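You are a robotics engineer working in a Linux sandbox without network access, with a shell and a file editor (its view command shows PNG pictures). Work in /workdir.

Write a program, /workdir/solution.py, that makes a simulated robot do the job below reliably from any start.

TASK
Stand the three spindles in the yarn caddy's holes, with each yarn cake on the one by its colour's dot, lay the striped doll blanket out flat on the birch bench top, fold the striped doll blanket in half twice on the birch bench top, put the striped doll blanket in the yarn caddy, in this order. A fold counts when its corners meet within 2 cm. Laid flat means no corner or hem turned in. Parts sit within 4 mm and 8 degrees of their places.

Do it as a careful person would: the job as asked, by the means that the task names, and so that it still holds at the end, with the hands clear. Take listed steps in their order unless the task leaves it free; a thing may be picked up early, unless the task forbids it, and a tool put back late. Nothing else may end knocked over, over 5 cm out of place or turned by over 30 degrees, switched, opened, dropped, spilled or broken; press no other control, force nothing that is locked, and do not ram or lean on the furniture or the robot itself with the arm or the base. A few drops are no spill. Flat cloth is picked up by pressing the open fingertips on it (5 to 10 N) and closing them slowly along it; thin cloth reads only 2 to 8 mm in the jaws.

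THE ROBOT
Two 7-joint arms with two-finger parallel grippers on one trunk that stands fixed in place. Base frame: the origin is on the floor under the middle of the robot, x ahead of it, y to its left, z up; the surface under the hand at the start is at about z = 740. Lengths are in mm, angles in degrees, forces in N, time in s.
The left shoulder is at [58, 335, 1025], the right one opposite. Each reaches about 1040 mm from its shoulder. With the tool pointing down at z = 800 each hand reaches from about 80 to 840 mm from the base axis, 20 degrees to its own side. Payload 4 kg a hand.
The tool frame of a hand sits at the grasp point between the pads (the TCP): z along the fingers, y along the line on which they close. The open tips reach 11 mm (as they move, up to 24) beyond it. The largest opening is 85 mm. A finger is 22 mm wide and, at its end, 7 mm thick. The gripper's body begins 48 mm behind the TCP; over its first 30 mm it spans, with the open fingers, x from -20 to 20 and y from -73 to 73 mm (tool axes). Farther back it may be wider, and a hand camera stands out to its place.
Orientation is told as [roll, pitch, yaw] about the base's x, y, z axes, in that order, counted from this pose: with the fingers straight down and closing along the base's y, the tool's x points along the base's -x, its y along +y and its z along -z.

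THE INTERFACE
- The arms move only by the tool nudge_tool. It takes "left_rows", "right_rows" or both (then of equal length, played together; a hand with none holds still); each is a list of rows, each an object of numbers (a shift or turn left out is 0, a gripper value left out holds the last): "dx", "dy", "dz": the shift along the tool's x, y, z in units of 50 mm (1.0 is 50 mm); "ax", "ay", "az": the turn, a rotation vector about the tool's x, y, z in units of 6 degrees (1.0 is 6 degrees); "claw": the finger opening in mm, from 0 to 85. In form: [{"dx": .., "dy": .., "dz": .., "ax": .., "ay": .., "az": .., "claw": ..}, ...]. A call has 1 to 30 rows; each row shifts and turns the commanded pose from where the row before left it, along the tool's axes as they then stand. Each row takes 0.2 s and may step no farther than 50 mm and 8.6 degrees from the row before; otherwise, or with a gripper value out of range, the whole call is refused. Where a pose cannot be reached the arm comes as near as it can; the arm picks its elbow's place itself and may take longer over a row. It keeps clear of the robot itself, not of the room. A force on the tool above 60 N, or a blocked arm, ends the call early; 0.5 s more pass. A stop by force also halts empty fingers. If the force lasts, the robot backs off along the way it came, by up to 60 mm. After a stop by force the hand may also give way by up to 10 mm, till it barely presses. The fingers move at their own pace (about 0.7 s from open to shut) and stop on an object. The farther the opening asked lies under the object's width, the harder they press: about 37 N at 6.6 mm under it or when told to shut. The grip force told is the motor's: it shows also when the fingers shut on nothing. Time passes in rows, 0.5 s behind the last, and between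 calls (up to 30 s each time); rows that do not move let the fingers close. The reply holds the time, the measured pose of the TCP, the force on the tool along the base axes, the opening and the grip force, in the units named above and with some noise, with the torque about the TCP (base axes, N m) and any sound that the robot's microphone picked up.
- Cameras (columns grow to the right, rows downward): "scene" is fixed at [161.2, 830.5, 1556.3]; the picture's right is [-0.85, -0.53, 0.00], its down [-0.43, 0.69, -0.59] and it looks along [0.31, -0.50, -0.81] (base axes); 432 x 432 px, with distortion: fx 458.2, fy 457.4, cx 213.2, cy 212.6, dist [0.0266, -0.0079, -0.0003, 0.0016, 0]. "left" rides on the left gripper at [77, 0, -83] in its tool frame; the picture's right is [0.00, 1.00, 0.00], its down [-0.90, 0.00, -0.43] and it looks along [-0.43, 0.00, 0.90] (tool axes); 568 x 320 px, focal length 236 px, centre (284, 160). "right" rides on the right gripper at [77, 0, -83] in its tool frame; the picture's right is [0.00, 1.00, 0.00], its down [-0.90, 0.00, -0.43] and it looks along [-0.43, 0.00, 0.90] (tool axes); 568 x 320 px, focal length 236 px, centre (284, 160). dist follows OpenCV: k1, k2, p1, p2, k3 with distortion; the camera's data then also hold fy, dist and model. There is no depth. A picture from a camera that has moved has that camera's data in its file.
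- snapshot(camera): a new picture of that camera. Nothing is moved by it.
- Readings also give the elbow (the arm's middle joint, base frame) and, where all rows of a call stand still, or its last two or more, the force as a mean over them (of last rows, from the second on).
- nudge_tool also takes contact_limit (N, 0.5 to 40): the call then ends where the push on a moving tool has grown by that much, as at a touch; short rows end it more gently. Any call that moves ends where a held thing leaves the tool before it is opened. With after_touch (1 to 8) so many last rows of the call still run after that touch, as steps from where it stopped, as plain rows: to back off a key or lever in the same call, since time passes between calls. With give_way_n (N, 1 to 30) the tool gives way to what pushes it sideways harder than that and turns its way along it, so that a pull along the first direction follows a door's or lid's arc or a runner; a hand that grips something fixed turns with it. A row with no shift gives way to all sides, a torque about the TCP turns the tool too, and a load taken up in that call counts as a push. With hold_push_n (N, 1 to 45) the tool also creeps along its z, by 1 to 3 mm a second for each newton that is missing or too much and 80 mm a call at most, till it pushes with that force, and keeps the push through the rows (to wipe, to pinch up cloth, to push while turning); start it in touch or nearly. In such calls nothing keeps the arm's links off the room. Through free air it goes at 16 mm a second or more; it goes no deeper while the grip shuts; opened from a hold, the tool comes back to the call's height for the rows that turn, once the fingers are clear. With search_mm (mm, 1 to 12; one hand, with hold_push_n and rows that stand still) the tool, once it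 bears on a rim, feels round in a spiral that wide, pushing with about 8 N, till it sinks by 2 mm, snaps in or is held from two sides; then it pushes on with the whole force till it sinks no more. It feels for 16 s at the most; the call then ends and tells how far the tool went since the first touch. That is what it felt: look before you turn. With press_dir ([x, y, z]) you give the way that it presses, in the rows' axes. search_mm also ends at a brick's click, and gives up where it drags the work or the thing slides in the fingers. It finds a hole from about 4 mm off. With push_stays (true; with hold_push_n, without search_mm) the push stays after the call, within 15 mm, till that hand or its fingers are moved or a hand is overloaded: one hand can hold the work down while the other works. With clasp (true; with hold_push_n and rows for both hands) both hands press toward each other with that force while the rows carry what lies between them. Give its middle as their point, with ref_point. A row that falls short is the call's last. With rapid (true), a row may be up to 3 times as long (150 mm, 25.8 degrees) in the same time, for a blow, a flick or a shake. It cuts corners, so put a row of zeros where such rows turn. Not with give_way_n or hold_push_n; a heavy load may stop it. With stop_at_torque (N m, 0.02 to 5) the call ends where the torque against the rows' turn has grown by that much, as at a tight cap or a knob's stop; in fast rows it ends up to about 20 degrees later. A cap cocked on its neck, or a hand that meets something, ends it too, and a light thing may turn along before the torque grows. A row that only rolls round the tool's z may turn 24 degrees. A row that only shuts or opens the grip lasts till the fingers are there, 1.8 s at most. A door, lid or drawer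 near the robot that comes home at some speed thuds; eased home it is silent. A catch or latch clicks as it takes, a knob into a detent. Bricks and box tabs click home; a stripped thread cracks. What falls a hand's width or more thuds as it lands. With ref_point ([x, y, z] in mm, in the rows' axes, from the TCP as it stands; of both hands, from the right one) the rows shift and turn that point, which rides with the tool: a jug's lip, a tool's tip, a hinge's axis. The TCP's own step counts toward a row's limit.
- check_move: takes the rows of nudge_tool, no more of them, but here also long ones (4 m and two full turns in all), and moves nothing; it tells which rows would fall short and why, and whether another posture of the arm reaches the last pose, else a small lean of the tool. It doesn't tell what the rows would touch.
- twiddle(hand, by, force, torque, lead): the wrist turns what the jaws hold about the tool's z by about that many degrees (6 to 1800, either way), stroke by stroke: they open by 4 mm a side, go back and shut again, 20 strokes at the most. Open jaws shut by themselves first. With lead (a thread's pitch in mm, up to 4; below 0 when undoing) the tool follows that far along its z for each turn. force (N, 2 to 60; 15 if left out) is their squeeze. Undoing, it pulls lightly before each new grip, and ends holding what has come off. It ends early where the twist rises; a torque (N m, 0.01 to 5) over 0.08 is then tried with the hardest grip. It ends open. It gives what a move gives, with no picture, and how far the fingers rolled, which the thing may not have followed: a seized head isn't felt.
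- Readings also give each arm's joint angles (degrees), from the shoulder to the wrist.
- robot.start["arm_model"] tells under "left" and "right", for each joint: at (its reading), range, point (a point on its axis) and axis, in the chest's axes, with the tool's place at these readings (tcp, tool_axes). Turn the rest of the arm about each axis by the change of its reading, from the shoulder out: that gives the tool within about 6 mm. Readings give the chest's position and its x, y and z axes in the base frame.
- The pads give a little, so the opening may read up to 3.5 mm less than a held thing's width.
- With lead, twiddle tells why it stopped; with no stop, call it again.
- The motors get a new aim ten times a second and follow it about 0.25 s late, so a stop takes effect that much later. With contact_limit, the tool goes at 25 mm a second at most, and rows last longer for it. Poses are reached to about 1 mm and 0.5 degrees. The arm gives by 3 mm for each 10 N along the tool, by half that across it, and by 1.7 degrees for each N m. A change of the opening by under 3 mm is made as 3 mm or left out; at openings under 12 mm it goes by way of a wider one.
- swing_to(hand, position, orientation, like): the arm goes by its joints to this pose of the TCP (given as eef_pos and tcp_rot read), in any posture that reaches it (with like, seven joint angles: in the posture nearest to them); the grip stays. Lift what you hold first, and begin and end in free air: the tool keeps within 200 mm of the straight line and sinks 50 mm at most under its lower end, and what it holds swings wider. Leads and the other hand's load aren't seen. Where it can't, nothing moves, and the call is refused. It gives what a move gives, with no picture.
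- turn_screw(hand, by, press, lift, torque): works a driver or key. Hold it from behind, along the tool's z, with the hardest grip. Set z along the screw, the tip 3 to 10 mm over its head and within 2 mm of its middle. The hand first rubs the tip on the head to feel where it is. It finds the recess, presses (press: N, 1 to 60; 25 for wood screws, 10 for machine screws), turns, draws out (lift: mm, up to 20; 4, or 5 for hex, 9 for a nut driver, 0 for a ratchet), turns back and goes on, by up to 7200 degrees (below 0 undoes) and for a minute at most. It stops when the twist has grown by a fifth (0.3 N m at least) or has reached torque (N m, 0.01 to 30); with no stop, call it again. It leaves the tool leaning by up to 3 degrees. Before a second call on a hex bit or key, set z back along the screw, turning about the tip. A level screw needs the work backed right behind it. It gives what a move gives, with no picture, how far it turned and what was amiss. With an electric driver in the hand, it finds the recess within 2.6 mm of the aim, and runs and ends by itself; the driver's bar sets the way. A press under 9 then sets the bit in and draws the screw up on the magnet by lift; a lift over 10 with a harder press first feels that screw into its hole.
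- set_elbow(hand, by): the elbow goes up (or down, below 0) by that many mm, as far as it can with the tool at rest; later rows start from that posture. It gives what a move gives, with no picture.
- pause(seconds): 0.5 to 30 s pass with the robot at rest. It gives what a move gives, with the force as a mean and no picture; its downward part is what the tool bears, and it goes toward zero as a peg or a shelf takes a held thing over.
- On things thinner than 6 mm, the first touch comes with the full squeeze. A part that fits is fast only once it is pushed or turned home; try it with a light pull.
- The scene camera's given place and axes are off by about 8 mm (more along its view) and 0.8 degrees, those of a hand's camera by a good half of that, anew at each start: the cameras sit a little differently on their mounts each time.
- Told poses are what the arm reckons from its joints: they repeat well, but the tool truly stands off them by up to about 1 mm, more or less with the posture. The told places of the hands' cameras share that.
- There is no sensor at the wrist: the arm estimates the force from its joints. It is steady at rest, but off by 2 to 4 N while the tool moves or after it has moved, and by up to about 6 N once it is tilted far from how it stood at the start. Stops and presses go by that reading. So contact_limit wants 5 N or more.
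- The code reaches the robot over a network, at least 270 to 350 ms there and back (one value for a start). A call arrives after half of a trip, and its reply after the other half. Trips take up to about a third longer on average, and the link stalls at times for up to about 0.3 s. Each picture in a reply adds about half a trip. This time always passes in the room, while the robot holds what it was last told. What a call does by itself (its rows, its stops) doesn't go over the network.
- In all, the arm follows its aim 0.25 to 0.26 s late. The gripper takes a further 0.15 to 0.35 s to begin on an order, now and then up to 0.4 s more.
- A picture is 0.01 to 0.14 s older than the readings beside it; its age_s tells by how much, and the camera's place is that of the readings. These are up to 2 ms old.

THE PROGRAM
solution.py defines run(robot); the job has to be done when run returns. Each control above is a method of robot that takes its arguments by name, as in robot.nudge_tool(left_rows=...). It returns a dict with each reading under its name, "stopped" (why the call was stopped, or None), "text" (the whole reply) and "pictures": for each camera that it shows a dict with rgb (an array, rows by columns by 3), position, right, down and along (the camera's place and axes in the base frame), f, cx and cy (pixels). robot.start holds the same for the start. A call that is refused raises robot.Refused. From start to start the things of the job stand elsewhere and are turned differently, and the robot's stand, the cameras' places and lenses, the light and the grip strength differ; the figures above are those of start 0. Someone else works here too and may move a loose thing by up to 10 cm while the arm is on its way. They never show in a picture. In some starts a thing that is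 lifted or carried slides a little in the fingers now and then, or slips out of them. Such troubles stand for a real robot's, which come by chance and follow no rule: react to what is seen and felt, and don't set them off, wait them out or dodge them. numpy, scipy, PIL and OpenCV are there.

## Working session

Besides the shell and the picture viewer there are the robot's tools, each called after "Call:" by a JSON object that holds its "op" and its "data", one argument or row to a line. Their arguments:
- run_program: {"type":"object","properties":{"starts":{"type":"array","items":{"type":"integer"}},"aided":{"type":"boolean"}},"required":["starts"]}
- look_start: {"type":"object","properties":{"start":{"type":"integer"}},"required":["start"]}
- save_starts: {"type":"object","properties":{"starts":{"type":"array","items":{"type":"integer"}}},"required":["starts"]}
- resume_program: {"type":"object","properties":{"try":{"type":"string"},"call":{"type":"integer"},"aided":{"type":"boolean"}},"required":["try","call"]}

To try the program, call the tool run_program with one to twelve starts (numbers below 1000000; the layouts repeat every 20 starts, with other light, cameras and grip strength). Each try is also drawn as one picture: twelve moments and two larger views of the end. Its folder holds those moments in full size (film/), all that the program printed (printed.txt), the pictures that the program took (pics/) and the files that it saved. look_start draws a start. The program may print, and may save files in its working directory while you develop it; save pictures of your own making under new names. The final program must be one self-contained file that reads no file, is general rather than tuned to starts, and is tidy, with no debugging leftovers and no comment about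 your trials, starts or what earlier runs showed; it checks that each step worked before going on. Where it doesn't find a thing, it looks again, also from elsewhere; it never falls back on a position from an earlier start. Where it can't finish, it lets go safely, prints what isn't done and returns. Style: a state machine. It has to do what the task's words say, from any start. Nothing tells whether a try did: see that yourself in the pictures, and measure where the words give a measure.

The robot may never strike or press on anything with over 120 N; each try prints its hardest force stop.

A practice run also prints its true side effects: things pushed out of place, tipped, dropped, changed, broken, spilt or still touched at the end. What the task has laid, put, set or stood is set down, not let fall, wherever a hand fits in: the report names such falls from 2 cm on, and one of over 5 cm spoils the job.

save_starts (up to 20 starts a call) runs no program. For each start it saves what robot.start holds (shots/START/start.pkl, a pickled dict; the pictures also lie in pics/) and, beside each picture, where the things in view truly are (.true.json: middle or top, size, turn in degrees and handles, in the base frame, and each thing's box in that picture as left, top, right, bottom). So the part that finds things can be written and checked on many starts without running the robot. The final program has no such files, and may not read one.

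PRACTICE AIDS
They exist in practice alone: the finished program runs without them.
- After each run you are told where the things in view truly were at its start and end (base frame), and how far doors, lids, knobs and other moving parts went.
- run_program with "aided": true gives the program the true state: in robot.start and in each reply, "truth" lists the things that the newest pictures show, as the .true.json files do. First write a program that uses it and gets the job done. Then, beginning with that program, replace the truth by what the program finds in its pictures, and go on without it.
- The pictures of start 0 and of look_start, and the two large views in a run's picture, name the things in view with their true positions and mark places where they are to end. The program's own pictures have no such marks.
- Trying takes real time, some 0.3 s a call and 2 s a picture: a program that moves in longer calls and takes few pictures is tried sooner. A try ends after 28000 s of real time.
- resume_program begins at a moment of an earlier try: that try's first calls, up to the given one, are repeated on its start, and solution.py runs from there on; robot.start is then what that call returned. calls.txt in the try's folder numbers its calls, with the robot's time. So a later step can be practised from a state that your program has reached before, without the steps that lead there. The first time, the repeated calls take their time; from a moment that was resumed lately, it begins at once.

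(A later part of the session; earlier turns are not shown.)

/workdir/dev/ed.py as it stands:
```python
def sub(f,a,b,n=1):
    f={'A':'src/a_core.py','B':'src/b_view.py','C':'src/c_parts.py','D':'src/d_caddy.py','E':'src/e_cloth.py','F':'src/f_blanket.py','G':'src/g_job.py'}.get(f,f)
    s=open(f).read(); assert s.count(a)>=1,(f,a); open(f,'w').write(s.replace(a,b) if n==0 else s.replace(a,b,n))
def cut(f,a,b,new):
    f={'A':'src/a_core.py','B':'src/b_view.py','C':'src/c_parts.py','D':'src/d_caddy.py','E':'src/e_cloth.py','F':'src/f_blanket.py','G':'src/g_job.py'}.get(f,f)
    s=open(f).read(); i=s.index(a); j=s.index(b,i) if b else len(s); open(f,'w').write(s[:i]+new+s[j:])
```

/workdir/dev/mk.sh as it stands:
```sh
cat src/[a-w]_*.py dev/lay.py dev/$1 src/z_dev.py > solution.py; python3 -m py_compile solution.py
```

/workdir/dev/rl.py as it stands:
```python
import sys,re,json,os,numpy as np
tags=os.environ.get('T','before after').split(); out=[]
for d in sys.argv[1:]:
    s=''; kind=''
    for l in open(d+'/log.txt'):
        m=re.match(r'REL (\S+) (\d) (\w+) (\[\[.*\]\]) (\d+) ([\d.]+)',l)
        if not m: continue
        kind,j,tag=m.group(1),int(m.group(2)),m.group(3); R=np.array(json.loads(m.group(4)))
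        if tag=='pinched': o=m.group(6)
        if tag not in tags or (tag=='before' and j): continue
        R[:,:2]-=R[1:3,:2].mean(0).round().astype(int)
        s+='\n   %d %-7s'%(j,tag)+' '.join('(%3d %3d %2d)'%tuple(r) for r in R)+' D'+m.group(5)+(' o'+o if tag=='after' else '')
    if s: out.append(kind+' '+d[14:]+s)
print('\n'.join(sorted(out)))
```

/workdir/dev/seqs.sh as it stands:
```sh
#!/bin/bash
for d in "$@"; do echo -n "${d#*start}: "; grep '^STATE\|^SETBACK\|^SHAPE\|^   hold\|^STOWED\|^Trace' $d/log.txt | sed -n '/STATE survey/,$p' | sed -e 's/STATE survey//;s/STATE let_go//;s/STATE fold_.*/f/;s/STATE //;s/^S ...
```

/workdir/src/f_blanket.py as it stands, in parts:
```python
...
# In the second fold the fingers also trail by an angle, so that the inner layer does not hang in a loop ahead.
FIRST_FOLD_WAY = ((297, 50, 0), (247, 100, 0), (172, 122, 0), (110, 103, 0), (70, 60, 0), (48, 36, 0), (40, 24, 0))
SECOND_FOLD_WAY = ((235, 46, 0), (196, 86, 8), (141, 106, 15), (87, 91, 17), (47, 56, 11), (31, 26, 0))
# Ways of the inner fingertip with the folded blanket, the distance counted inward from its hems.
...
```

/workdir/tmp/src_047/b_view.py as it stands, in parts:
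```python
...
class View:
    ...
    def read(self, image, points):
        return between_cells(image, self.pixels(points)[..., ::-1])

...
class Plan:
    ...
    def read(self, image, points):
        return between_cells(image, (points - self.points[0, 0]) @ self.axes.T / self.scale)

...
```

Call:
{"op": "run_program", "data": {
  "starts": [280,281,282,283,284,285,286,287,288,291,293,297],
  "aided": true
}}

```text
start 280: the program ran to its end; ended at 283 s after 112 calls; force stops 0; side effects: none; picture: runs/051_start280/film.png
truly, at the start (base frame, mm): caddy spindle middle [491.0, 494.0, 752.0], turned 91.0 degrees; yarn cake middle [397.0, 552.0, 766.0], turned -89.0 degrees; caddy spindle middle [490.0, 554.0, 752.0], turned 91.0 degrees; yarn cake middle [395.0, 632.0, 766.0], turned -89.0 degrees; caddy spindle middle [489.0, 614.0, 752.0], turned 91.0 degrees; yarn cake middle [398.0, 472.0, 766.0], turned -89.0 degrees; striped doll blanket middle [447.0, 171.0, 765.0], its own corners [[462.0, 152.0, 743.0], [462.0, 260.0, 743.0], [402.0, 236.0, 758.0], [377.0, 44.0, 743.0]], 26% lying open; birch bench top top [635.0, 455.0, 740.0], turned -90.0 degrees; yarn caddy top [446.0, 553.0, 746.0], turned 91.0 degrees; yarn caddy middle [402.0, 552.0, 756.0], turned 91.0 degrees; orange jumper middle [663.0, -137.0, 769.0], its own corners (two of the hem, then the upper outer ends) [[769.0, -144.0, 744.0], [565.0, -207.0, 743.0], [609.0, -148.0, 743.0], [660.0, -86.0, 743.0]], the middle of its top edge [694.0, -191.0, 741.0], 17% lying open
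truly, at the end (base frame, mm): caddy spindle middle [491.0, 494.0, 752.0], turned 91.0 degrees; yarn cake middle [397.0, 552.0, 766.0], turned -89.0 degrees; caddy spindle middle [490.0, 554.0, 752.0], turned 91.0 degrees; yarn cake middle [395.0, 632.0, 766.0], turned -89.0 degrees; caddy spindle middle [489.0, 614.0, 752.0], turned 91.0 degrees; yarn cake middle [398.0, 472.0, 766.0], turned -89.0 degrees; striped doll blanket middle [400.0, 97.0, 755.0], its own corners [[341.0, 36.0, 742.0], [323.0, 28.0, 751.0], [338.0, 16.0, 746.0], [335.0, 27.0, 745.0]], 26% lying open; birch bench top top [635.0, 455.0, 740.0], turned -90.0 degrees; yarn caddy top [446.0, 553.0, 746.0], turned 91.0 degrees

start 281: the program ran to its end; ended at 269 s after 113 calls; force stops 0; side effects: none; picture: runs/051_start281/film.png
truly, at the start (base frame, mm): caddy spindle middle [575.0, 413.0, 752.0], turned 63.0 degrees; yarn cake middle [519.0, 508.0, 766.0], turned -117.0 degrees; caddy spindle middle [602.0, 467.0, 752.0], turned 63.0 degrees; yarn cake middle [554.0, 580.0, 766.0], turned -116.0 degrees; caddy spindle middle [629.0, 520.0, 752.0], turned 63.0 degrees; yarn cake middle [483.0, 437.0, 766.0], turned -116.0 degrees; striped doll blanket middle [397.0, 120.0, 765.0], its own corners [[412.0, 101.0, 743.0], [412.0, 210.0, 743.0], [352.0, 186.0, 758.0], [327.0, -6.0, 743.0]], 26% lying open; birch bench top top [585.0, 405.0, 740.0], turned -90.0 degrees; yarn caddy top [562.0, 486.0, 746.0], turned 64.0 degrees; yarn caddy middle [523.0, 506.0, 756.0], turned 64.0 degrees; orange jumper middle [613.0, -187.0, 769.0], its own corners (two of the hem, then the upper outer ends) [[719.0, -194.0, 744.0], [515.0, -258.0, 743.0], [559.0,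 -198.0, 743.0], [610.0, -136.0, 743.0]], the middle of its top edge [644.0, -242.0, 741.0], 17% lying open
truly, at the end (base frame, mm): caddy spindle middle [575.0, 413.0, 752.0], turned 63.0 degrees; yarn cake middle [519.0, 508.0, 766.0], turned -117.0 degrees; caddy spindle middle [602.0, 467.0, 752.0], turned 63.0 degrees; yarn cake middle [554.0, 580.0, 766.0], turned -116.0 degrees; caddy spindle middle [629.0, 520.0, 752.0], turned 63.0 degrees; yarn cake middle [483.0, 437.0, 766.0], turned -116.0 degrees; striped doll blanket middle [409.0, -3.0, 754.0], its own corners [[354.0, -76.0, 743.0], [346.0, -84.0, 757.0], [361.0, -91.0, 746.0], [359.0, -87.0, 743.0]], 26% lying open; birch bench top top [585.0, 405.0, 740.0], turned -90.0 degrees; yarn caddy top [562.0, 486.0, 746.0], turned 64.0 degrees; orange jumper middle [613.0, -187.0, 769.0], its own corners (two of the hem, then the upper outer ends) [[719.0, -194.0, 744.0], [515.0, -258.0, 743.0], [559.0, -198.0, 743.0], [610.0, -136.0, 743.0]], the middle of its top edge [644.0, -242.0, 741.0], 17% lying open

start 282: the program ran to its end; ended at 283 s after 112 calls; force stops 0; side effects: none; picture: runs/051_start282/film.png
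truly, at the start (base frame, mm): caddy spindle middle [598.0, 674.0, 752.0], turned 156.0 degrees; yarn cake middle [505.0, 614.0, 766.0], turned -24.0 degrees; caddy spindle middle [543.0, 699.0, 752.0], turned 156.0 degrees; yarn cake middle [432.0, 647.0, 766.0], turned -24.0 degrees; caddy spindle middle [489.0, 724.0, 752.0], turned 156.0 degrees; yarn cake middle [578.0, 581.0, 766.0], turned -24.0 degrees; striped doll blanket middle [447.0, 171.0, 765.0], its own corners [[462.0, 152.0, 743.0], [462.0, 260.0, 743.0], [402.0, 236.0, 758.0], [377.0, 44.0, 743.0]], 26% lying open; birch bench top top [635.0, 455.0, 740.0], turned -90.0 degrees; yarn caddy top [525.0, 658.0, 746.0], turned 156.0 degrees; yarn caddy middle [507.0, 618.0, 756.0], turned 156.0 degrees; orange jumper middle [663.0, -137.0, 769.0], its own corners (two of the hem, then the upper outer ends) [[769.0, -144.0, 744.0], [565.0, -207.0, 743.0], [609.0, -148.0, 743.0], [660.0, -86.0, 743.0]], the middle of its top edge [694.0, -191.0, 741.0], 17% lying open
truly, at the end (base frame, mm): caddy spindle middle [598.0, 674.0, 752.0], turned 156.0 degrees; yarn cake middle [505.0, 614.0, 766.0], turned -24.0 degrees; caddy spindle middle [543.0, 699.0, 752.0], turned 156.0 degrees; yarn cake middle [432.0, 647.0, 766.0], turned -24.0 degrees; caddy spindle middle [489.0, 724.0, 752.0], turned 156.0 degrees; yarn cake middle [578.0, 581.0, 766.0], turned -24.0 degrees; striped doll blanket middle [385.0, 27.0, 755.0], its own corners [[332.0, -41.0, 743.0], [317.0, -45.0, 754.0], [321.0, -54.0, 746.0], [321.0, -47.0, 743.0]], 26% lying open; birch bench top top [635.0, 455.0, 740.0], turned -90.0 degrees; yarn caddy top [525.0, 658.0, 746.0], turned 156.0 degrees

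start 283: the program ran to its end; ended at 272 s after 115 calls; force stops 0; side effects: none; picture: runs/051_start283/film.png
truly, at the start (base frame, mm): caddy spindle middle [554.0, 400.0, 752.0], turned 108.0 degrees; yarn cake middle [446.0, 428.0, 766.0], turned -72.0 degrees; caddy spindle middle [535.0, 457.0, 752.0], turned 108.0 degrees; yarn cake middle [422.0, 505.0, 766.0], turned -72.0 degrees; caddy spindle middle [517.0, 514.0, 752.0], turned 108.0 degrees; yarn cake middle [471.0, 352.0, 766.0], turned -72.0 degrees; striped doll blanket middle [397.0, 20.0, 765.0], its own corners [[412.0, 1.0, 743.0], [412.0, 110.0, 743.0], [352.0, 86.0, 758.0], [327.0, -106.0, 743.0]], 26% lying open; birch bench top top [585.0, 305.0, 740.0], turned -90.0 degrees; yarn caddy top [493.0, 444.0, 746.0], turned 108.0 degrees; yarn caddy middle [451.0, 430.0, 756.0], turned 108.0 degrees
truly, at the end (base frame, mm): caddy spindle middle [554.0, 400.0, 752.0], turned 108.0 degrees; yarn cake middle [446.0, 428.0, 766.0], turned -72.0 degrees; caddy spindle middle [535.0, 457.0, 752.0], turned 108.0 degrees; yarn cake middle [422.0, 505.0, 766.0], turned -72.0 degrees; caddy spindle middle [517.0, 514.0, 752.0], turned 108.0 degrees; yarn cake middle [471.0, 352.0, 766.0], turned -72.0 degrees; striped doll blanket middle [424.0, -35.0, 754.0], its own corners [[365.0, -98.0, 743.0], [349.0, -106.0, 750.0], [365.0, -119.0, 750.0], [364.0, -115.0, 745.0]], 26% lying open; birch bench top top [585.0, 305.0, 740.0], turned -90.0 degrees; yarn caddy top [493.0, 444.0, 746.0], turned 108.0 degrees; orange jumper middle [613.0, -287.0, 769.0], its own corners (two of the hem, then the upper outer ends) [[719.0, -294.0, 744.0], [515.0, -358.0, 743.0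], [559.0, -298.0, 743.0], [610.0, -236.0, 743.0]], the middle of its top edge [644.0, -342.0, 741.0], 17% lying open

start 284: the program ran to its end; ended at 268 s after 111 calls; force stops 0; side effects: none; picture: runs/051_start284/film.png
truly, at the start (base frame, mm): caddy spindle middle [650.0, 542.0, 752.0], turned 124.0 degrees; yarn cake middle [539.0, 538.0, 766.0], turned -56.0 degrees; caddy spindle middle [616.0, 591.0, 752.0], turned 124.0 degrees; yarn cake middle [494.0, 604.0, 766.0], turned -55.0 degrees; caddy spindle middle [582.0, 641.0, 752.0], turned 124.0 degrees; yarn cake middle [584.0, 472.0, 766.0], turned -55.0 degrees; striped doll blanket middle [497.0, 120.0, 765.0], its own corners [[512.0, 101.0, 743.0], [512.0, 210.0, 743.0], [452.0, 186.0, 758.0], [427.0, -6.0, 743.0]], 26% lying open; birch bench top top [685.0, 405.0, 740.0], turned -90.0 degrees; yarn caddy top [579.0, 566.0, 746.0], turned 125.0 degrees; yarn caddy middle [543.0, 541.0, 756.0], turned 125.0 degrees
truly, at the end (base frame, mm): caddy spindle middle [650.0, 542.0, 752.0], turned 124.0 degrees; yarn cake middle [539.0, 538.0, 766.0], turned -56.0 degrees; caddy spindle middle [616.0, 591.0, 752.0], turned 124.0 degrees; yarn cake middle [494.0, 604.0, 766.0], turned -55.0 degrees; caddy spindle middle [582.0, 641.0, 752.0], turned 124.0 degrees; yarn cake middle [584.0, 472.0, 766.0], turned -55.0 degrees; striped doll blanket middle [410.0, 1.0, 754.0], its own corners [[363.0, -72.0, 742.0], [349.0, -76.0, 754.0], [351.0, -82.0, 748.0], [351.0, -84.0, 743.0]], 26% lying open; birch bench top top [685.0, 405.0, 740.0], turned -90.0 degrees; yarn caddy top [579.0, 566.0, 746.0], turned 125.0 degrees

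start 285: the program ran to its end; ended at 273 s after 115 calls; force stops 0; side effects: none; picture: runs/051_start285/film.png
truly, at the start (base frame, mm): caddy spindle middle [504.0, 314.0, 752.0], turned 67.0 degrees; yarn cake middle [441.0, 406.0, 766.0], turned -113.0 degrees; caddy spindle middle [527.0, 369.0, 752.0], turned 67.0 degrees; yarn cake middle [473.0, 480.0, 766.0], turned -113.0 degrees; caddy spindle middle [551.0, 424.0, 752.0], turned 67.0 degrees; yarn cake middle [410.0, 332.0, 766.0], turned -113.0 degrees; striped doll blanket middle [397.0, 20.0, 765.0], its own corners [[412.0, 1.0, 743.0], [412.0, 110.0, 743.0], [352.0, 86.0, 758.0], [327.0, -106.0, 743.0]], 26% lying open; birch bench top top [585.0, 305.0, 740.0], turned -90.0 degrees; yarn caddy top [486.0, 387.0, 746.0], turned 67.0 degrees; yarn caddy middle [446.0, 404.0, 756.0], turned 67.0 degrees
truly, at the end (base frame, mm): caddy spindle middle [504.0, 314.0, 752.0], turned 67.0 degrees; yarn cake middle [441.0, 406.0, 766.0], turned -113.0 degrees; caddy spindle middle [527.0, 369.0, 752.0], turned 67.0 degrees; yarn cake middle [473.0, 480.0, 766.0], turned -113.0 degrees; caddy spindle middle [551.0, 424.0, 752.0], turned 67.0 degrees; yarn cake middle [410.0, 332.0, 766.0], turned -113.0 degrees; striped doll blanket middle [402.0, -54.0, 756.0], its own corners [[321.0, -94.0, 755.0], [317.0, -109.0, 756.0], [330.0, -123.0, 748.0], [328.0, -120.0, 743.0]], 25% lying open; birch bench top top [585.0, 305.0, 740.0], turned -90.0 degrees; yarn caddy top [486.0, 387.0, 746.0], turned 67.0 degrees; orange jumper middle [613.0, -287.0, 769.0], its own corners (two of the hem, then the upper outer ends) [[719.0, -294.0, 744.0], [515.0, -358.0, 743.0],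 [559.0, -298.0, 743.0], [610.0, -236.0, 743.0]], the middle of its top edge [644.0, -342.0, 741.0], 17% lying open

start 286: the program ran to its end; ended at 276 s after 111 calls; force stops 0; side effects: none; picture: runs/051_start286/film.png
truly, at the start (base frame, mm): caddy spindle middle [526.0, 688.0, 752.0], turned 163.0 degrees; yarn cake middle [442.0, 616.0, 766.0], turned -17.0 degrees; caddy spindle middle [469.0, 706.0, 752.0], turned 163.0 degrees; yarn cake middle [365.0, 640.0, 766.0], turned -17.0 degrees; caddy spindle middle [412.0, 723.0, 752.0], turned 163.0 degrees; yarn cake middle [518.0, 593.0, 766.0], turned -17.0 degrees; striped doll blanket middle [447.0, 170.0, 765.0], its own corners [[462.0, 151.0, 743.0], [462.0, 260.0, 743.0], [402.0, 236.0, 758.0], [377.0, 44.0, 743.0]], 26% lying open; birch bench top top [635.0, 455.0, 740.0], turned -90.0 degrees; yarn caddy top [456.0, 663.0, 746.0], turned 163.0 degrees; yarn caddy middle [443.0, 621.0, 756.0], turned 163.0 degrees; orange jumper middle [663.0, -137.0, 769.0], its own corners (two of the hem, then the upper outer ends) [[769.0, -144.0, 744.0], [565.0, -208.0, 743.0], [609.0, -148.0, 743.0], [660.0, -86.0, 743.0]], the middle of its top edge [694.0, -192.0, 741.0], 17% lying open
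truly, at the end (base frame, mm): caddy spindle middle [526.0, 688.0, 752.0], turned 163.0 degrees; yarn cake middle [442.0, 616.0, 766.0], turned -17.0 degrees; caddy spindle middle [469.0, 706.0, 752.0], turned 163.0 degrees; yarn cake middle [365.0, 640.0, 766.0], turned -17.0 degrees; caddy spindle middle [412.0, 723.0, 752.0], turned 163.0 degrees; yarn cake middle [518.0, 593.0, 766.0], turned -17.0 degrees; striped doll blanket middle [414.0, 41.0, 754.0], its own corners [[355.0, -34.0, 743.0], [337.0, -23.0, 749.0], [352.0, -39.0, 750.0], [347.0, -31.0, 746.0]], 26% lying open; birch bench top top [635.0, 455.0, 740.0], turned -90.0 degrees; yarn caddy top [456.0, 663.0, 746.0], turned 163.0 degrees

start 287: the program ran to its end; ended at 280 s after 110 calls; force stops 0; side effects: none; picture: runs/051_start287/film.png
truly, at the start (base frame, mm): caddy spindle middle [519.0, 712.0, 752.0], turned -158.0 degrees; yarn cake middle [499.0, 603.0, 766.0], turned 22.0 degrees; caddy spindle middle [463.0, 689.0, 752.0], turned -158.0 degrees; yarn cake middle [425.0, 572.0, 766.0], turned 22.0 degrees; caddy spindle middle [408.0, 666.0, 752.0], turned -158.0 degrees; yarn cake middle [573.0, 633.0, 766.0], turned 22.0 degrees; striped doll blanket middle [447.0, 171.0, 765.0], its own corners [[462.0, 152.0, 743.0], [462.0, 260.0, 743.0], [402.0, 236.0, 758.0], [377.0, 44.0, 743.0]], 26% lying open; birch bench top top [635.0, 455.0, 740.0], turned -90.0 degrees; yarn caddy top [480.0, 648.0, 746.0], turned -158.0 degrees; yarn caddy middle [497.0, 607.0, 756.0], turned -158.0 degrees; orange jumper middle [663.0, -137.0, 769.0], its own corners (two of the hem, then the upper outer ends) [[769.0, -144.0, 744.0], [565.0, -207.0, 743.0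], [609.0, -148.0, 743.0], [660.0, -86.0, 743.0]], the middle of its top edge [694.0, -191.0, 741.0], 17% lying open
truly, at the end (base frame, mm): caddy spindle middle [519.0, 712.0, 752.0], turned -158.0 degrees; yarn cake middle [499.0, 603.0, 766.0], turned 22.0 degrees; caddy spindle middle [463.0, 689.0, 752.0], turned -158.0 degrees; yarn cake middle [425.0, 572.0, 766.0], turned 22.0 degrees; caddy spindle middle [408.0, 666.0, 752.0], turned -158.0 degrees; yarn cake middle [573.0, 633.0, 766.0], turned 22.0 degrees; striped doll blanket middle [391.0, 46.0, 756.0], its own corners [[307.0, -2.0, 743.0], [308.0, -7.0, 759.0], [320.0, -23.0, 749.0], [313.0, -17.0, 748.0]], 26% lying open; yarn caddy top [480.0, 648.0, 746.0], turned -158.0 degrees

start 288: the program ran to its end; ended at 271 s after 114 calls; force stops 0; side effects: none; picture: runs/051_start288/film.png
truly, at the start (base frame, mm): caddy spindle middle [578.0, 372.0, 752.0], turned 93.0 degrees; yarn cake middle [482.0, 428.0, 766.0], turned -87.0 degrees; caddy spindle middle [575.0, 432.0, 752.0], turned 93.0 degrees; yarn cake middle [478.0, 508.0, 766.0], turned -87.0 degrees; caddy spindle middle [573.0, 492.0, 752.0], turned 93.0 degrees; yarn cake middle [486.0, 348.0, 766.0], turned -87.0 degrees; striped doll blanket middle [397.0, 20.0, 765.0], its own corners [[412.0, 1.0, 743.0], [412.0, 110.0, 743.0], [352.0, 86.0, 758.0], [327.0, -106.0, 743.0]], 26% lying open; birch bench top top [585.0, 305.0, 740.0], turned -90.0 degrees; yarn caddy top [531.0, 430.0, 746.0], turned 93.0 degrees; yarn caddy middle [487.0, 428.0, 756.0], turned 93.0 degrees
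truly, at the end (base frame, mm): caddy spindle middle [578.0, 372.0, 752.0], turned 93.0 degrees; yarn cake middle [482.0, 428.0, 766.0], turned -87.0 degrees; caddy spindle middle [575.0, 432.0, 752.0], turned 93.0 degrees; yarn cake middle [478.0, 508.0, 766.0], turned -87.0 degrees; caddy spindle middle [573.0, 492.0, 752.0], turned 93.0 degrees; yarn cake middle [486.0, 348.0, 766.0], turned -87.0 degrees; striped doll blanket middle [408.0, -28.0, 755.0], its own corners [[347.0, -87.0, 743.0], [326.0, -89.0, 750.0], [342.0, -105.0, 746.0], [341.0, -99.0, 743.0]], 26% lying open; birch bench top top [585.0, 305.0, 740.0], turned -90.0 degrees; yarn caddy top [531.0, 430.0, 746.0], turned 93.0 degrees; orange jumper middle [613.0, -287.0, 769.0], its own corners (two of the hem, then the upper outer ends) [[719.0, -294.0, 744.0], [515.0, -358.0, 743.0], [559.0, -298.0, 743.0], [610.0, -236.0, 743.0]], the middle of its top edge [644.0, -342.0, 741.0], 17% lying open

start 291: the program ran to its end; ended at 273 s after 115 calls; force stops 0; side effects: none; picture: runs/051_start291/film.png
truly, at the start (base frame, mm): caddy spindle middle [301.0, 485.0, 752.0], turned -90.0 degrees; yarn cake middle [395.0, 425.0, 766.0], turned 90.0 degrees; caddy spindle middle [301.0, 425.0, 752.0], turned -90.0 degrees; yarn cake middle [395.0, 345.0, 766.0], turned 90.0 degrees; caddy spindle middle [301.0, 365.0, 752.0], turned -90.0 degrees; yarn cake middle [395.0, 505.0, 766.0], turned 90.0 degrees; striped doll blanket middle [397.0, 20.0, 765.0], its own corners [[412.0, 1.0, 743.0], [412.0, 110.0, 743.0], [352.0, 86.0, 758.0], [327.0, -106.0, 743.0]], 26% lying open; birch bench top top [585.0, 305.0, 740.0], turned -90.0 degrees; yarn caddy top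 [346.0, 425.0, 746.0], turned -90.0 degrees; yarn caddy middle [390.0, 425.0, 756.0], turned -90.0 degrees
truly, at the end (base frame, mm): caddy spindle middle [301.0, 485.0, 752.0], turned -90.0 degrees; yarn cake middle [395.0, 425.0, 766.0], turned 90.0 degrees; caddy spindle middle [301.0, 425.0, 752.0], turned -90.0 degrees; yarn cake middle [395.0, 345.0, 766.0], turned 90.0 degrees; caddy spindle middle [301.0, 365.0, 752.0], turned -90.0 degrees; yarn cake middle [395.0, 505.0, 766.0], turned 90.0 degrees; striped doll blanket middle [415.0, -28.0, 755.0], its own corners [[332.0, -63.0, 745.0], [327.0, -79.0, 757.0], [339.0, -92.0, 748.0], [337.0, -88.0, 745.0]], 26% lying open; birch bench top top [585.0, 305.0, 740.0], turned -90.0 degrees; yarn caddy top [346.0, 425.0, 746.0], turned -90.0 degrees; orange jumper middle [613.0, -287.0, 769.0], its own corners (two of the hem, then the upper outer ends) [[719.0, -294.0, 744.0], [515.0, -358.0, 743.0], [559.0, -298.0, 743.0], [610.0, -236.0, 743.0]], the middle of its top edge [644.0, -342.0, 741.0], 17% lying open

start 293: the program ran to its end; ended at 463 s after 182 calls; force stops 0; side effects: none; picture: runs/051_start293/film.png
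truly, at the start (base frame, mm): caddy spindle middle [399.0, 452.0, 752.0], turned -19.0 degrees; yarn cake middle [486.0, 522.0, 766.0], turned 161.0 degrees; caddy spindle middle [456.0, 433.0, 752.0], turned -19.0 degrees; yarn cake middle [561.0, 496.0, 766.0], turned 161.0 degrees; caddy spindle middle [512.0, 414.0, 752.0], turned -19.0 degrees; yarn cake middle [410.0, 547.0, 766.0], turned 161.0 degrees; striped doll blanket middle [447.0, 170.0, 765.0], its own corners [[462.0, 151.0, 743.0], [462.0, 260.0, 743.0], [402.0, 236.0, 758.0], [377.0, 44.0, 743.0]], 26% lying open; birch bench top top [635.0, 455.0, 740.0], turned -90.0 degrees; yarn caddy top [470.0, 475.0, 746.0], turned -19.0 degrees; yarn caddy middle [484.0, 517.0, 756.0], turned -19.0 degrees
truly, at the end (base frame, mm): caddy spindle middle [399.0, 452.0, 752.0], turned -19.0 degrees; yarn cake middle [486.0, 522.0, 766.0], turned 161.0 degrees; caddy spindle middle [456.0, 433.0, 752.0], turned -19.0 degrees; yarn cake middle [561.0, 496.0, 766.0], turned 161.0 degrees; caddy spindle middle [512.0, 414.0, 752.0], turned -19.0 degrees; yarn cake middle [410.0, 547.0, 766.0], turned 161.0 degrees; striped doll blanket middle [512.0, 131.0, 743.0], its own corners [[684.0, 264.0, 748.0], [679.0, -7.0, 746.0], [342.0, -1.0, 743.0], [347.0, 275.0, 743.0]], 100% lying open; birch bench top top [635.0, 455.0, 740.0], turned -90.0 degrees; yarn caddy top [470.0, 475.0, 746.0], turned -19.0 degrees

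start 297: the program ran to its end; ended at 281 s after 116 calls; force stops 0; side effects: none; picture: runs/051_start297/film.png
truly, at the start (base frame, mm): caddy spindle middle [385.0, 475.0, 752.0], turned -21.0 degrees; yarn cake middle [474.0, 542.0, 766.0], turned 159.0 degrees; caddy spindle middle [441.0, 454.0, 752.0], turned -21.0 degrees; yarn cake middle [549.0, 514.0, 766.0], turned 159.0 degrees; caddy spindle middle [497.0, 433.0, 752.0], turned -21.0 degrees; yarn cake middle [399.0, 570.0, 766.0], turned 159.0 degrees; striped doll blanket middle [397.0, 170.0, 765.0], its own corners [[412.0, 151.0, 743.0], [412.0, 260.0, 743.0], [352.0, 236.0, 758.0], [327.0, 44.0, 743.0]], 26% lying open; birch bench top top [585.0, 455.0, 740.0], turned -90.0 degrees; yarn caddy top [457.0, 496.0, 746.0], turned -21.0 degrees; yarn caddy middle [472.0, 537.0, 756.0], turned -21.0 degrees; orange jumper middle [613.0, -137.0, 769.0], its own corners (two of the hem, then the upper outer ends) [[719.0, -144.0, 744.0], [515.0, -208.0, 743.0], [559.0, -148.0, 743.0], [610.0, -86.0, 743.0]], the middle of its top edge [644.0, -192.0, 741.0], 17% lying open
truly, at the end (base frame, mm): caddy spindle middle [385.0, 475.0, 752.0], turned -21.0 degrees; yarn cake middle [474.0, 542.0, 766.0], turned 159.0 degrees; caddy spindle middle [441.0, 454.0, 752.0], turned -21.0 degrees; yarn cake middle [549.0, 514.0, 766.0], turned 159.0 degrees; caddy spindle middle [497.0, 433.0, 752.0], turned -21.0 degrees; yarn cake middle [399.0, 570.0, 766.0], turned 159.0 degrees; striped doll blanket middle [402.0, 42.0, 755.0], its own corners [[330.0, -6.0, 743.0], [319.0, -10.0, 762.0], [325.0, -25.0, 750.0], [324.0, -20.0, 746.0]], 26% lying open; birch bench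 top top [585.0, 455.0, 740.0], turned -90.0 degrees; yarn caddy top [457.0, 496.0, 746.0], turned -21.0 degrees; low basket middle [618.0, -345.0, 770.0], turned -87.0 degrees
```

```bash
cd /workdir; python3 dev/rl.py runs/051*; dev/seqs.sh runs/051_start293; python3 dev/f2.py runs/051* | cut -c4-; python3 dev/f1c.py runs/051* | cut -c4-35,57-80
```

```text
P1 280
   0 before ( 10   0  3) (  6  -3  8) ( -6   2  9) (  4  -6 17) D16
   0 after  ( 12   3  3) (  5  -1  9) ( -6   2  7) (  2  -8 20) D18 o12.3
   1 after  ( 13   0  3) (  6  -2  6) ( -6   2  4) (  3 -11 13) D19 o12.9
   2 after  ( 15   0  3) (  5  -1  5) ( -5   2  5) (  5 -12 12) D21 o9.9
   3 after  ( 14   4  2) (  5  -2  5) ( -6   1  6) (  6 -14 11) D20 o12.3
P1 283
   0 before (  7  -5  3) (  2  -1  7) ( -3   1 12) (  9  -2 18) D13
   0 after  ( 12  -2  3) (  3  -1  5) ( -2   1  9) ( 13 -12 15) D20 o12.8
   1 after  ( 13   5  3) (  3  -1  4) ( -2   0  8) ( 14 -13 12) D21 o11.6
   2 after  ( 17   4  3) (  3  -1  4) ( -2   0  8) ( 16 -13 10) D22 o10.4
   3 after  ( 19   3  3) (  2   0  5) ( -2   1 10) ( 13 -14 10) D21 o10.4
P1 286
   0 before (  8  -3  3) (  5  -3  8) ( -4   3 11) (  8  -3 18) D13
   0 after  (  5  -1  3) (  4  -2  8) ( -5   2 14) (  6 -13 19) D19 o14.4
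   1 after  (  4   6  3) (  4  -1  7) ( -3   2  9) ( 10 -12 12) D19 o16.0
   2 after  (  2   5  3) (  4  -2  6) ( -4   2  8) ( 10 -11 10) D19 o16.0
   3 after  (  0   6  3) (  4  -2  6) ( -5   3 10) ( 12 -11  9) D22 o15.7
P1 291
   0 before (  3  -3  3) (  3  -1  8) ( -3   1 13) ( 11  -4 19) D15
   0 after  (  4   3  3) (  2   0  7) ( -2   0 12) ( 12 -12 12) D19 o12.9
   1 after  ( 16   0  3) (  2   0  3) ( -2   0  7) ( 14 -11 10) D20 o11.9
   2 after  ( 23  -1  5) (  2   0 13) ( -2   0 17) ( 15 -11 22) D25 o11.9
   3 after  ( 27  -6  5) (  2  -1  5) ( -2   1  8) ( 11 -11 17) D30 o12.2
P2 281
   0 before (  7  -1  3) (  3   0  8) ( -4   1 13) (  7  -3 18) D12
   0 after  (  6   4  3) (  4   0  7) ( -4   1 12) (  7 -10 15) D16 o12.8
   1 after  (  5   4  3) (  3  -1  7) ( -4   0 12) ( 10 -14 13) D19 o12.1
   2 after  (  4   8  3) (  3   0  7) ( -3   1 11) (  9 -13 12) D21 o12.8
   3 after  ( 14  -3  3) (  2   0  3) ( -2   1  6) (  7 -12 17) D17 o12.1
P2 284
   0 before (  7  -2  3) ( -1  -2  8) (  1   1 13) (  4   2 19) D8
   0 after  ( 12   0  3) ( -1  -1  6) (  0   1 12) (  4  -2 18) D13 o13.7
   1 after  ( 11   9  2) ( -1   0  6) (  1   0 11) (  6   1 17) D14 o15.2
   2 after  (  6  14  2) ( -1   0  3) (  0   1  8) (  5   0 14) D15 o15.2
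   3 after  (  8  14  2) ( -1  -1  3) (  1   0  8) (  7  -1 14) D17 o14.4
P2 287
   0 before (  5  -4  3) (  2  -3  9) ( -3   2 12) ( 12  -4 18) D16
   0 after  ( 17  -2  3) (  2  -1 15) ( -2   2 19) ( 12  -8 30) D19 o10.8
   1 after  ( 17  -7 15) (  2  -2  9) ( -2   2 12) ( 14  -8 25) D21 o11.1
   2 after  ( 22 -13  3) (  2  -3  7) ( -2   4  8) ( 13  -9 20) D30 o14.0
   3 after  ( 17 -11  3) (  2  -4  8) ( -3   4  9) ( 12  -9 19) D25 o14.0
P3 282
   0 before (  7  -2  3) (  1   1  8) ( -1   0 13) (  6   3 19) D8
   0 after  (  9   5  3) (  2   1  6) ( -2  -2 10) (  5  -2 17) D13 o12.9
   1 after  (  8   9  3) (  2   0  4) ( -1  -1  8) (  6  -3 15) D13 o12.9
   2 after  (  8  13  3) (  1   2  3) ( -1  -1  7) (  8  -3 14) D16 o11.6
   3 after  (  7  13  3) (  3   1  3) ( -4   0  6) (  5  -3 14) D17 o11.9
P3 285
   0 before (  7  -8  3) (  2   0  8) ( -2   0 13) (  9  -1 18) D12
   0 after  ( 11  -2  3) (  1   2  4) ( -1  -2  9) (  9 -10 13) D14 o9.9
   1 after  ( 21  -2  8) (  1   0  7) ( -1  -1 12) ( 10 -14 21) D22 o9.9
   2 after  ( 23  -7  8) (  1   1  6) ( -1  -1 11) ( 11 -11 25) D24 o10.9
   3 after  ( 27  -7 15) (  1  -1  3) ( -2   1  8) ( 12 -12 16) D30 o12.5
P3 288
   0 before (  7  -5  3) (  4  -3  8) ( -5   3 11) (  8  -2 18) D14
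   0 after  ( 12   1  3) (  4  -2  5) ( -3   1  7) ( 10 -13 13) D19 o9.6
   1 after  ( 16   2  3) (  4   0  3) ( -3  -1  6) ( 13 -14 11) D21 o8.9
   2 after  ( 13   5  3) (  3   0  3) ( -3   0  6) ( 13 -13 11) D21 o9.6
   3 after  ( 15   6  3) (  3   0  3) ( -3   0  6) ( 14 -15 10) D23 o9.6
P3 297
   0 before (  2   4  3) (  2   0  8) ( -2   0 13) ( 14  -2 20) D16
   0 after  ( 11   9  5) (  3   0 17) ( -3   0 21) ( 10  -1 35) D16 o11.2
   1 after  ( 14   7  3) (  2   1 12) ( -2  -1 16) ( 12  -3 29) D18 o12.8
   2 after  ( 16   4  3) (  3   1  9) ( -3   0 13) ( 13  -4 25) D19 o12.4
   3 after  ( 17   4  3) (  3  -1  6) ( -2   1 10) ( 12  -6 22) D20 o12.8
293:  h159 h189 S1 f h181 !(the fingers have missed the cloth) h169 h0 h139 h194 S1 
280 ( -4  -2  8) (-16   2  9) ( -5  -6 17) D16 ac 168 170 168 al 146 139 144 cut 10 f0.7 b0 t1 o8.4 OK
281 ( -4   1  8) (-11   2 13) (  0  -2 18) D12 ac 167 172 170 al 145 137 141 cut 6 f0.8 b0 t1 o8.4 OK
282 ( -6   3  8) ( -8   2 13) ( -1   5 19) D 8 ac 168 165 165 al 141 134 139 cut 4 f0.8 b0 t1 o7.3 OK
283 ( -4   5  7) ( -9   7 12) (  3   3 18) D13 ac 171 169 168 al 146 135 144 cut 8 f0.9 b0 t1 o8.4 OK
284 ( -8   0  8) ( -6   3 13) ( -3   4 19) D 8 ac 169 168 166 al 139 135 136 cut 4 f0.8 b0 t1 o8.6 OK
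285 ( -4   9  8) ( -8   9 13) (  3   7 18) D12 ac 173 168 170 al 145 135 142 cut 9 f0.8 b0 t1 o7.3 OK
286 ( -3   0  8) (-12   6 11) (  0   0 18) D13 ac 170 170 168 al 144 134 141 cut 9 f0.8 b0 t1 o8.8 OK
287 ( -3   1  9) ( -8   6 12) (  7   0 18) D16 ac 170 170 170 al 143 134 140 cut 7 f0.9 b0 t1 o8.1 OK
288 ( -3   2  8) (-12   8 11) (  1   3 18) D14 ac 168 169 168 al 145 134 142 cut 8 f0.8 b0 t1 o7.9 OK
291 (  0   2  8) ( -6   4 13) (  8   0 19) D15 ac 169 169 167 al 146 135 143 cut 7 f0.8 b0 t1 o10.5 OK
297 (  0  -4  8) ( -4  -5 13) ( 12  -6 20) D16 ac 164 165 164 al 142 132 139 cut 4 f0.8 b0 t1 o8.4 OK
280 over    1   -6 side  -4  -3  165 166  D  6 
283 over   -7   -3 side  -3  -7  166 167  D  8 
286 over   -2   -2 side  -3  -8  165 164  D  8 
291 over   -5   -5 side   0  -4  169 168  D  6 
281 over   -2   -3 side  -4  -9  165 164  D  9 
284 over   -2    1 side  -8 -12  168 166  D 12 
287 over   -3   -5 side  -3  -6  168 165  D  8 
293 over  -14   -2 side  -2  -7  168 172  D 14 
282 over   -4    5 side  -6 -11  169 169  D 12 
285 over  -10   -1 side  -4  -8  166 170  D 11 
288 over   -4   -4 side  -4  -7  165 163  D  8 
297 over    2    1 side  -0  -4  168 165  D  4 
```

```bash
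cd /workdir && python3 - <<'E'
exec(open('dev/ed.py').read())
sub('F','((297, 50, 0), (247, 100, 0), (172, 122, 0), (110, 103, 0), (70, 60, 0), (48, 36, 0), (40, 24, 0))','((297, 53, 0), (247, 105, 0), (172, 128, 0), (108, 108, 0), (69, 63, 0), (50, 38, 0), (43, 24, 0))')
sub('F','(47, 56, 11), (31, 26, 0))','(48, 56, 11), (32, 26, 0))')
E
cat dev/r0.py; echo 'MOST_STATES = 40' > dev/r0.py; sh dev/mk.sh r0.py; cp -r src tmp/src_052
```

```text
(no output)
```

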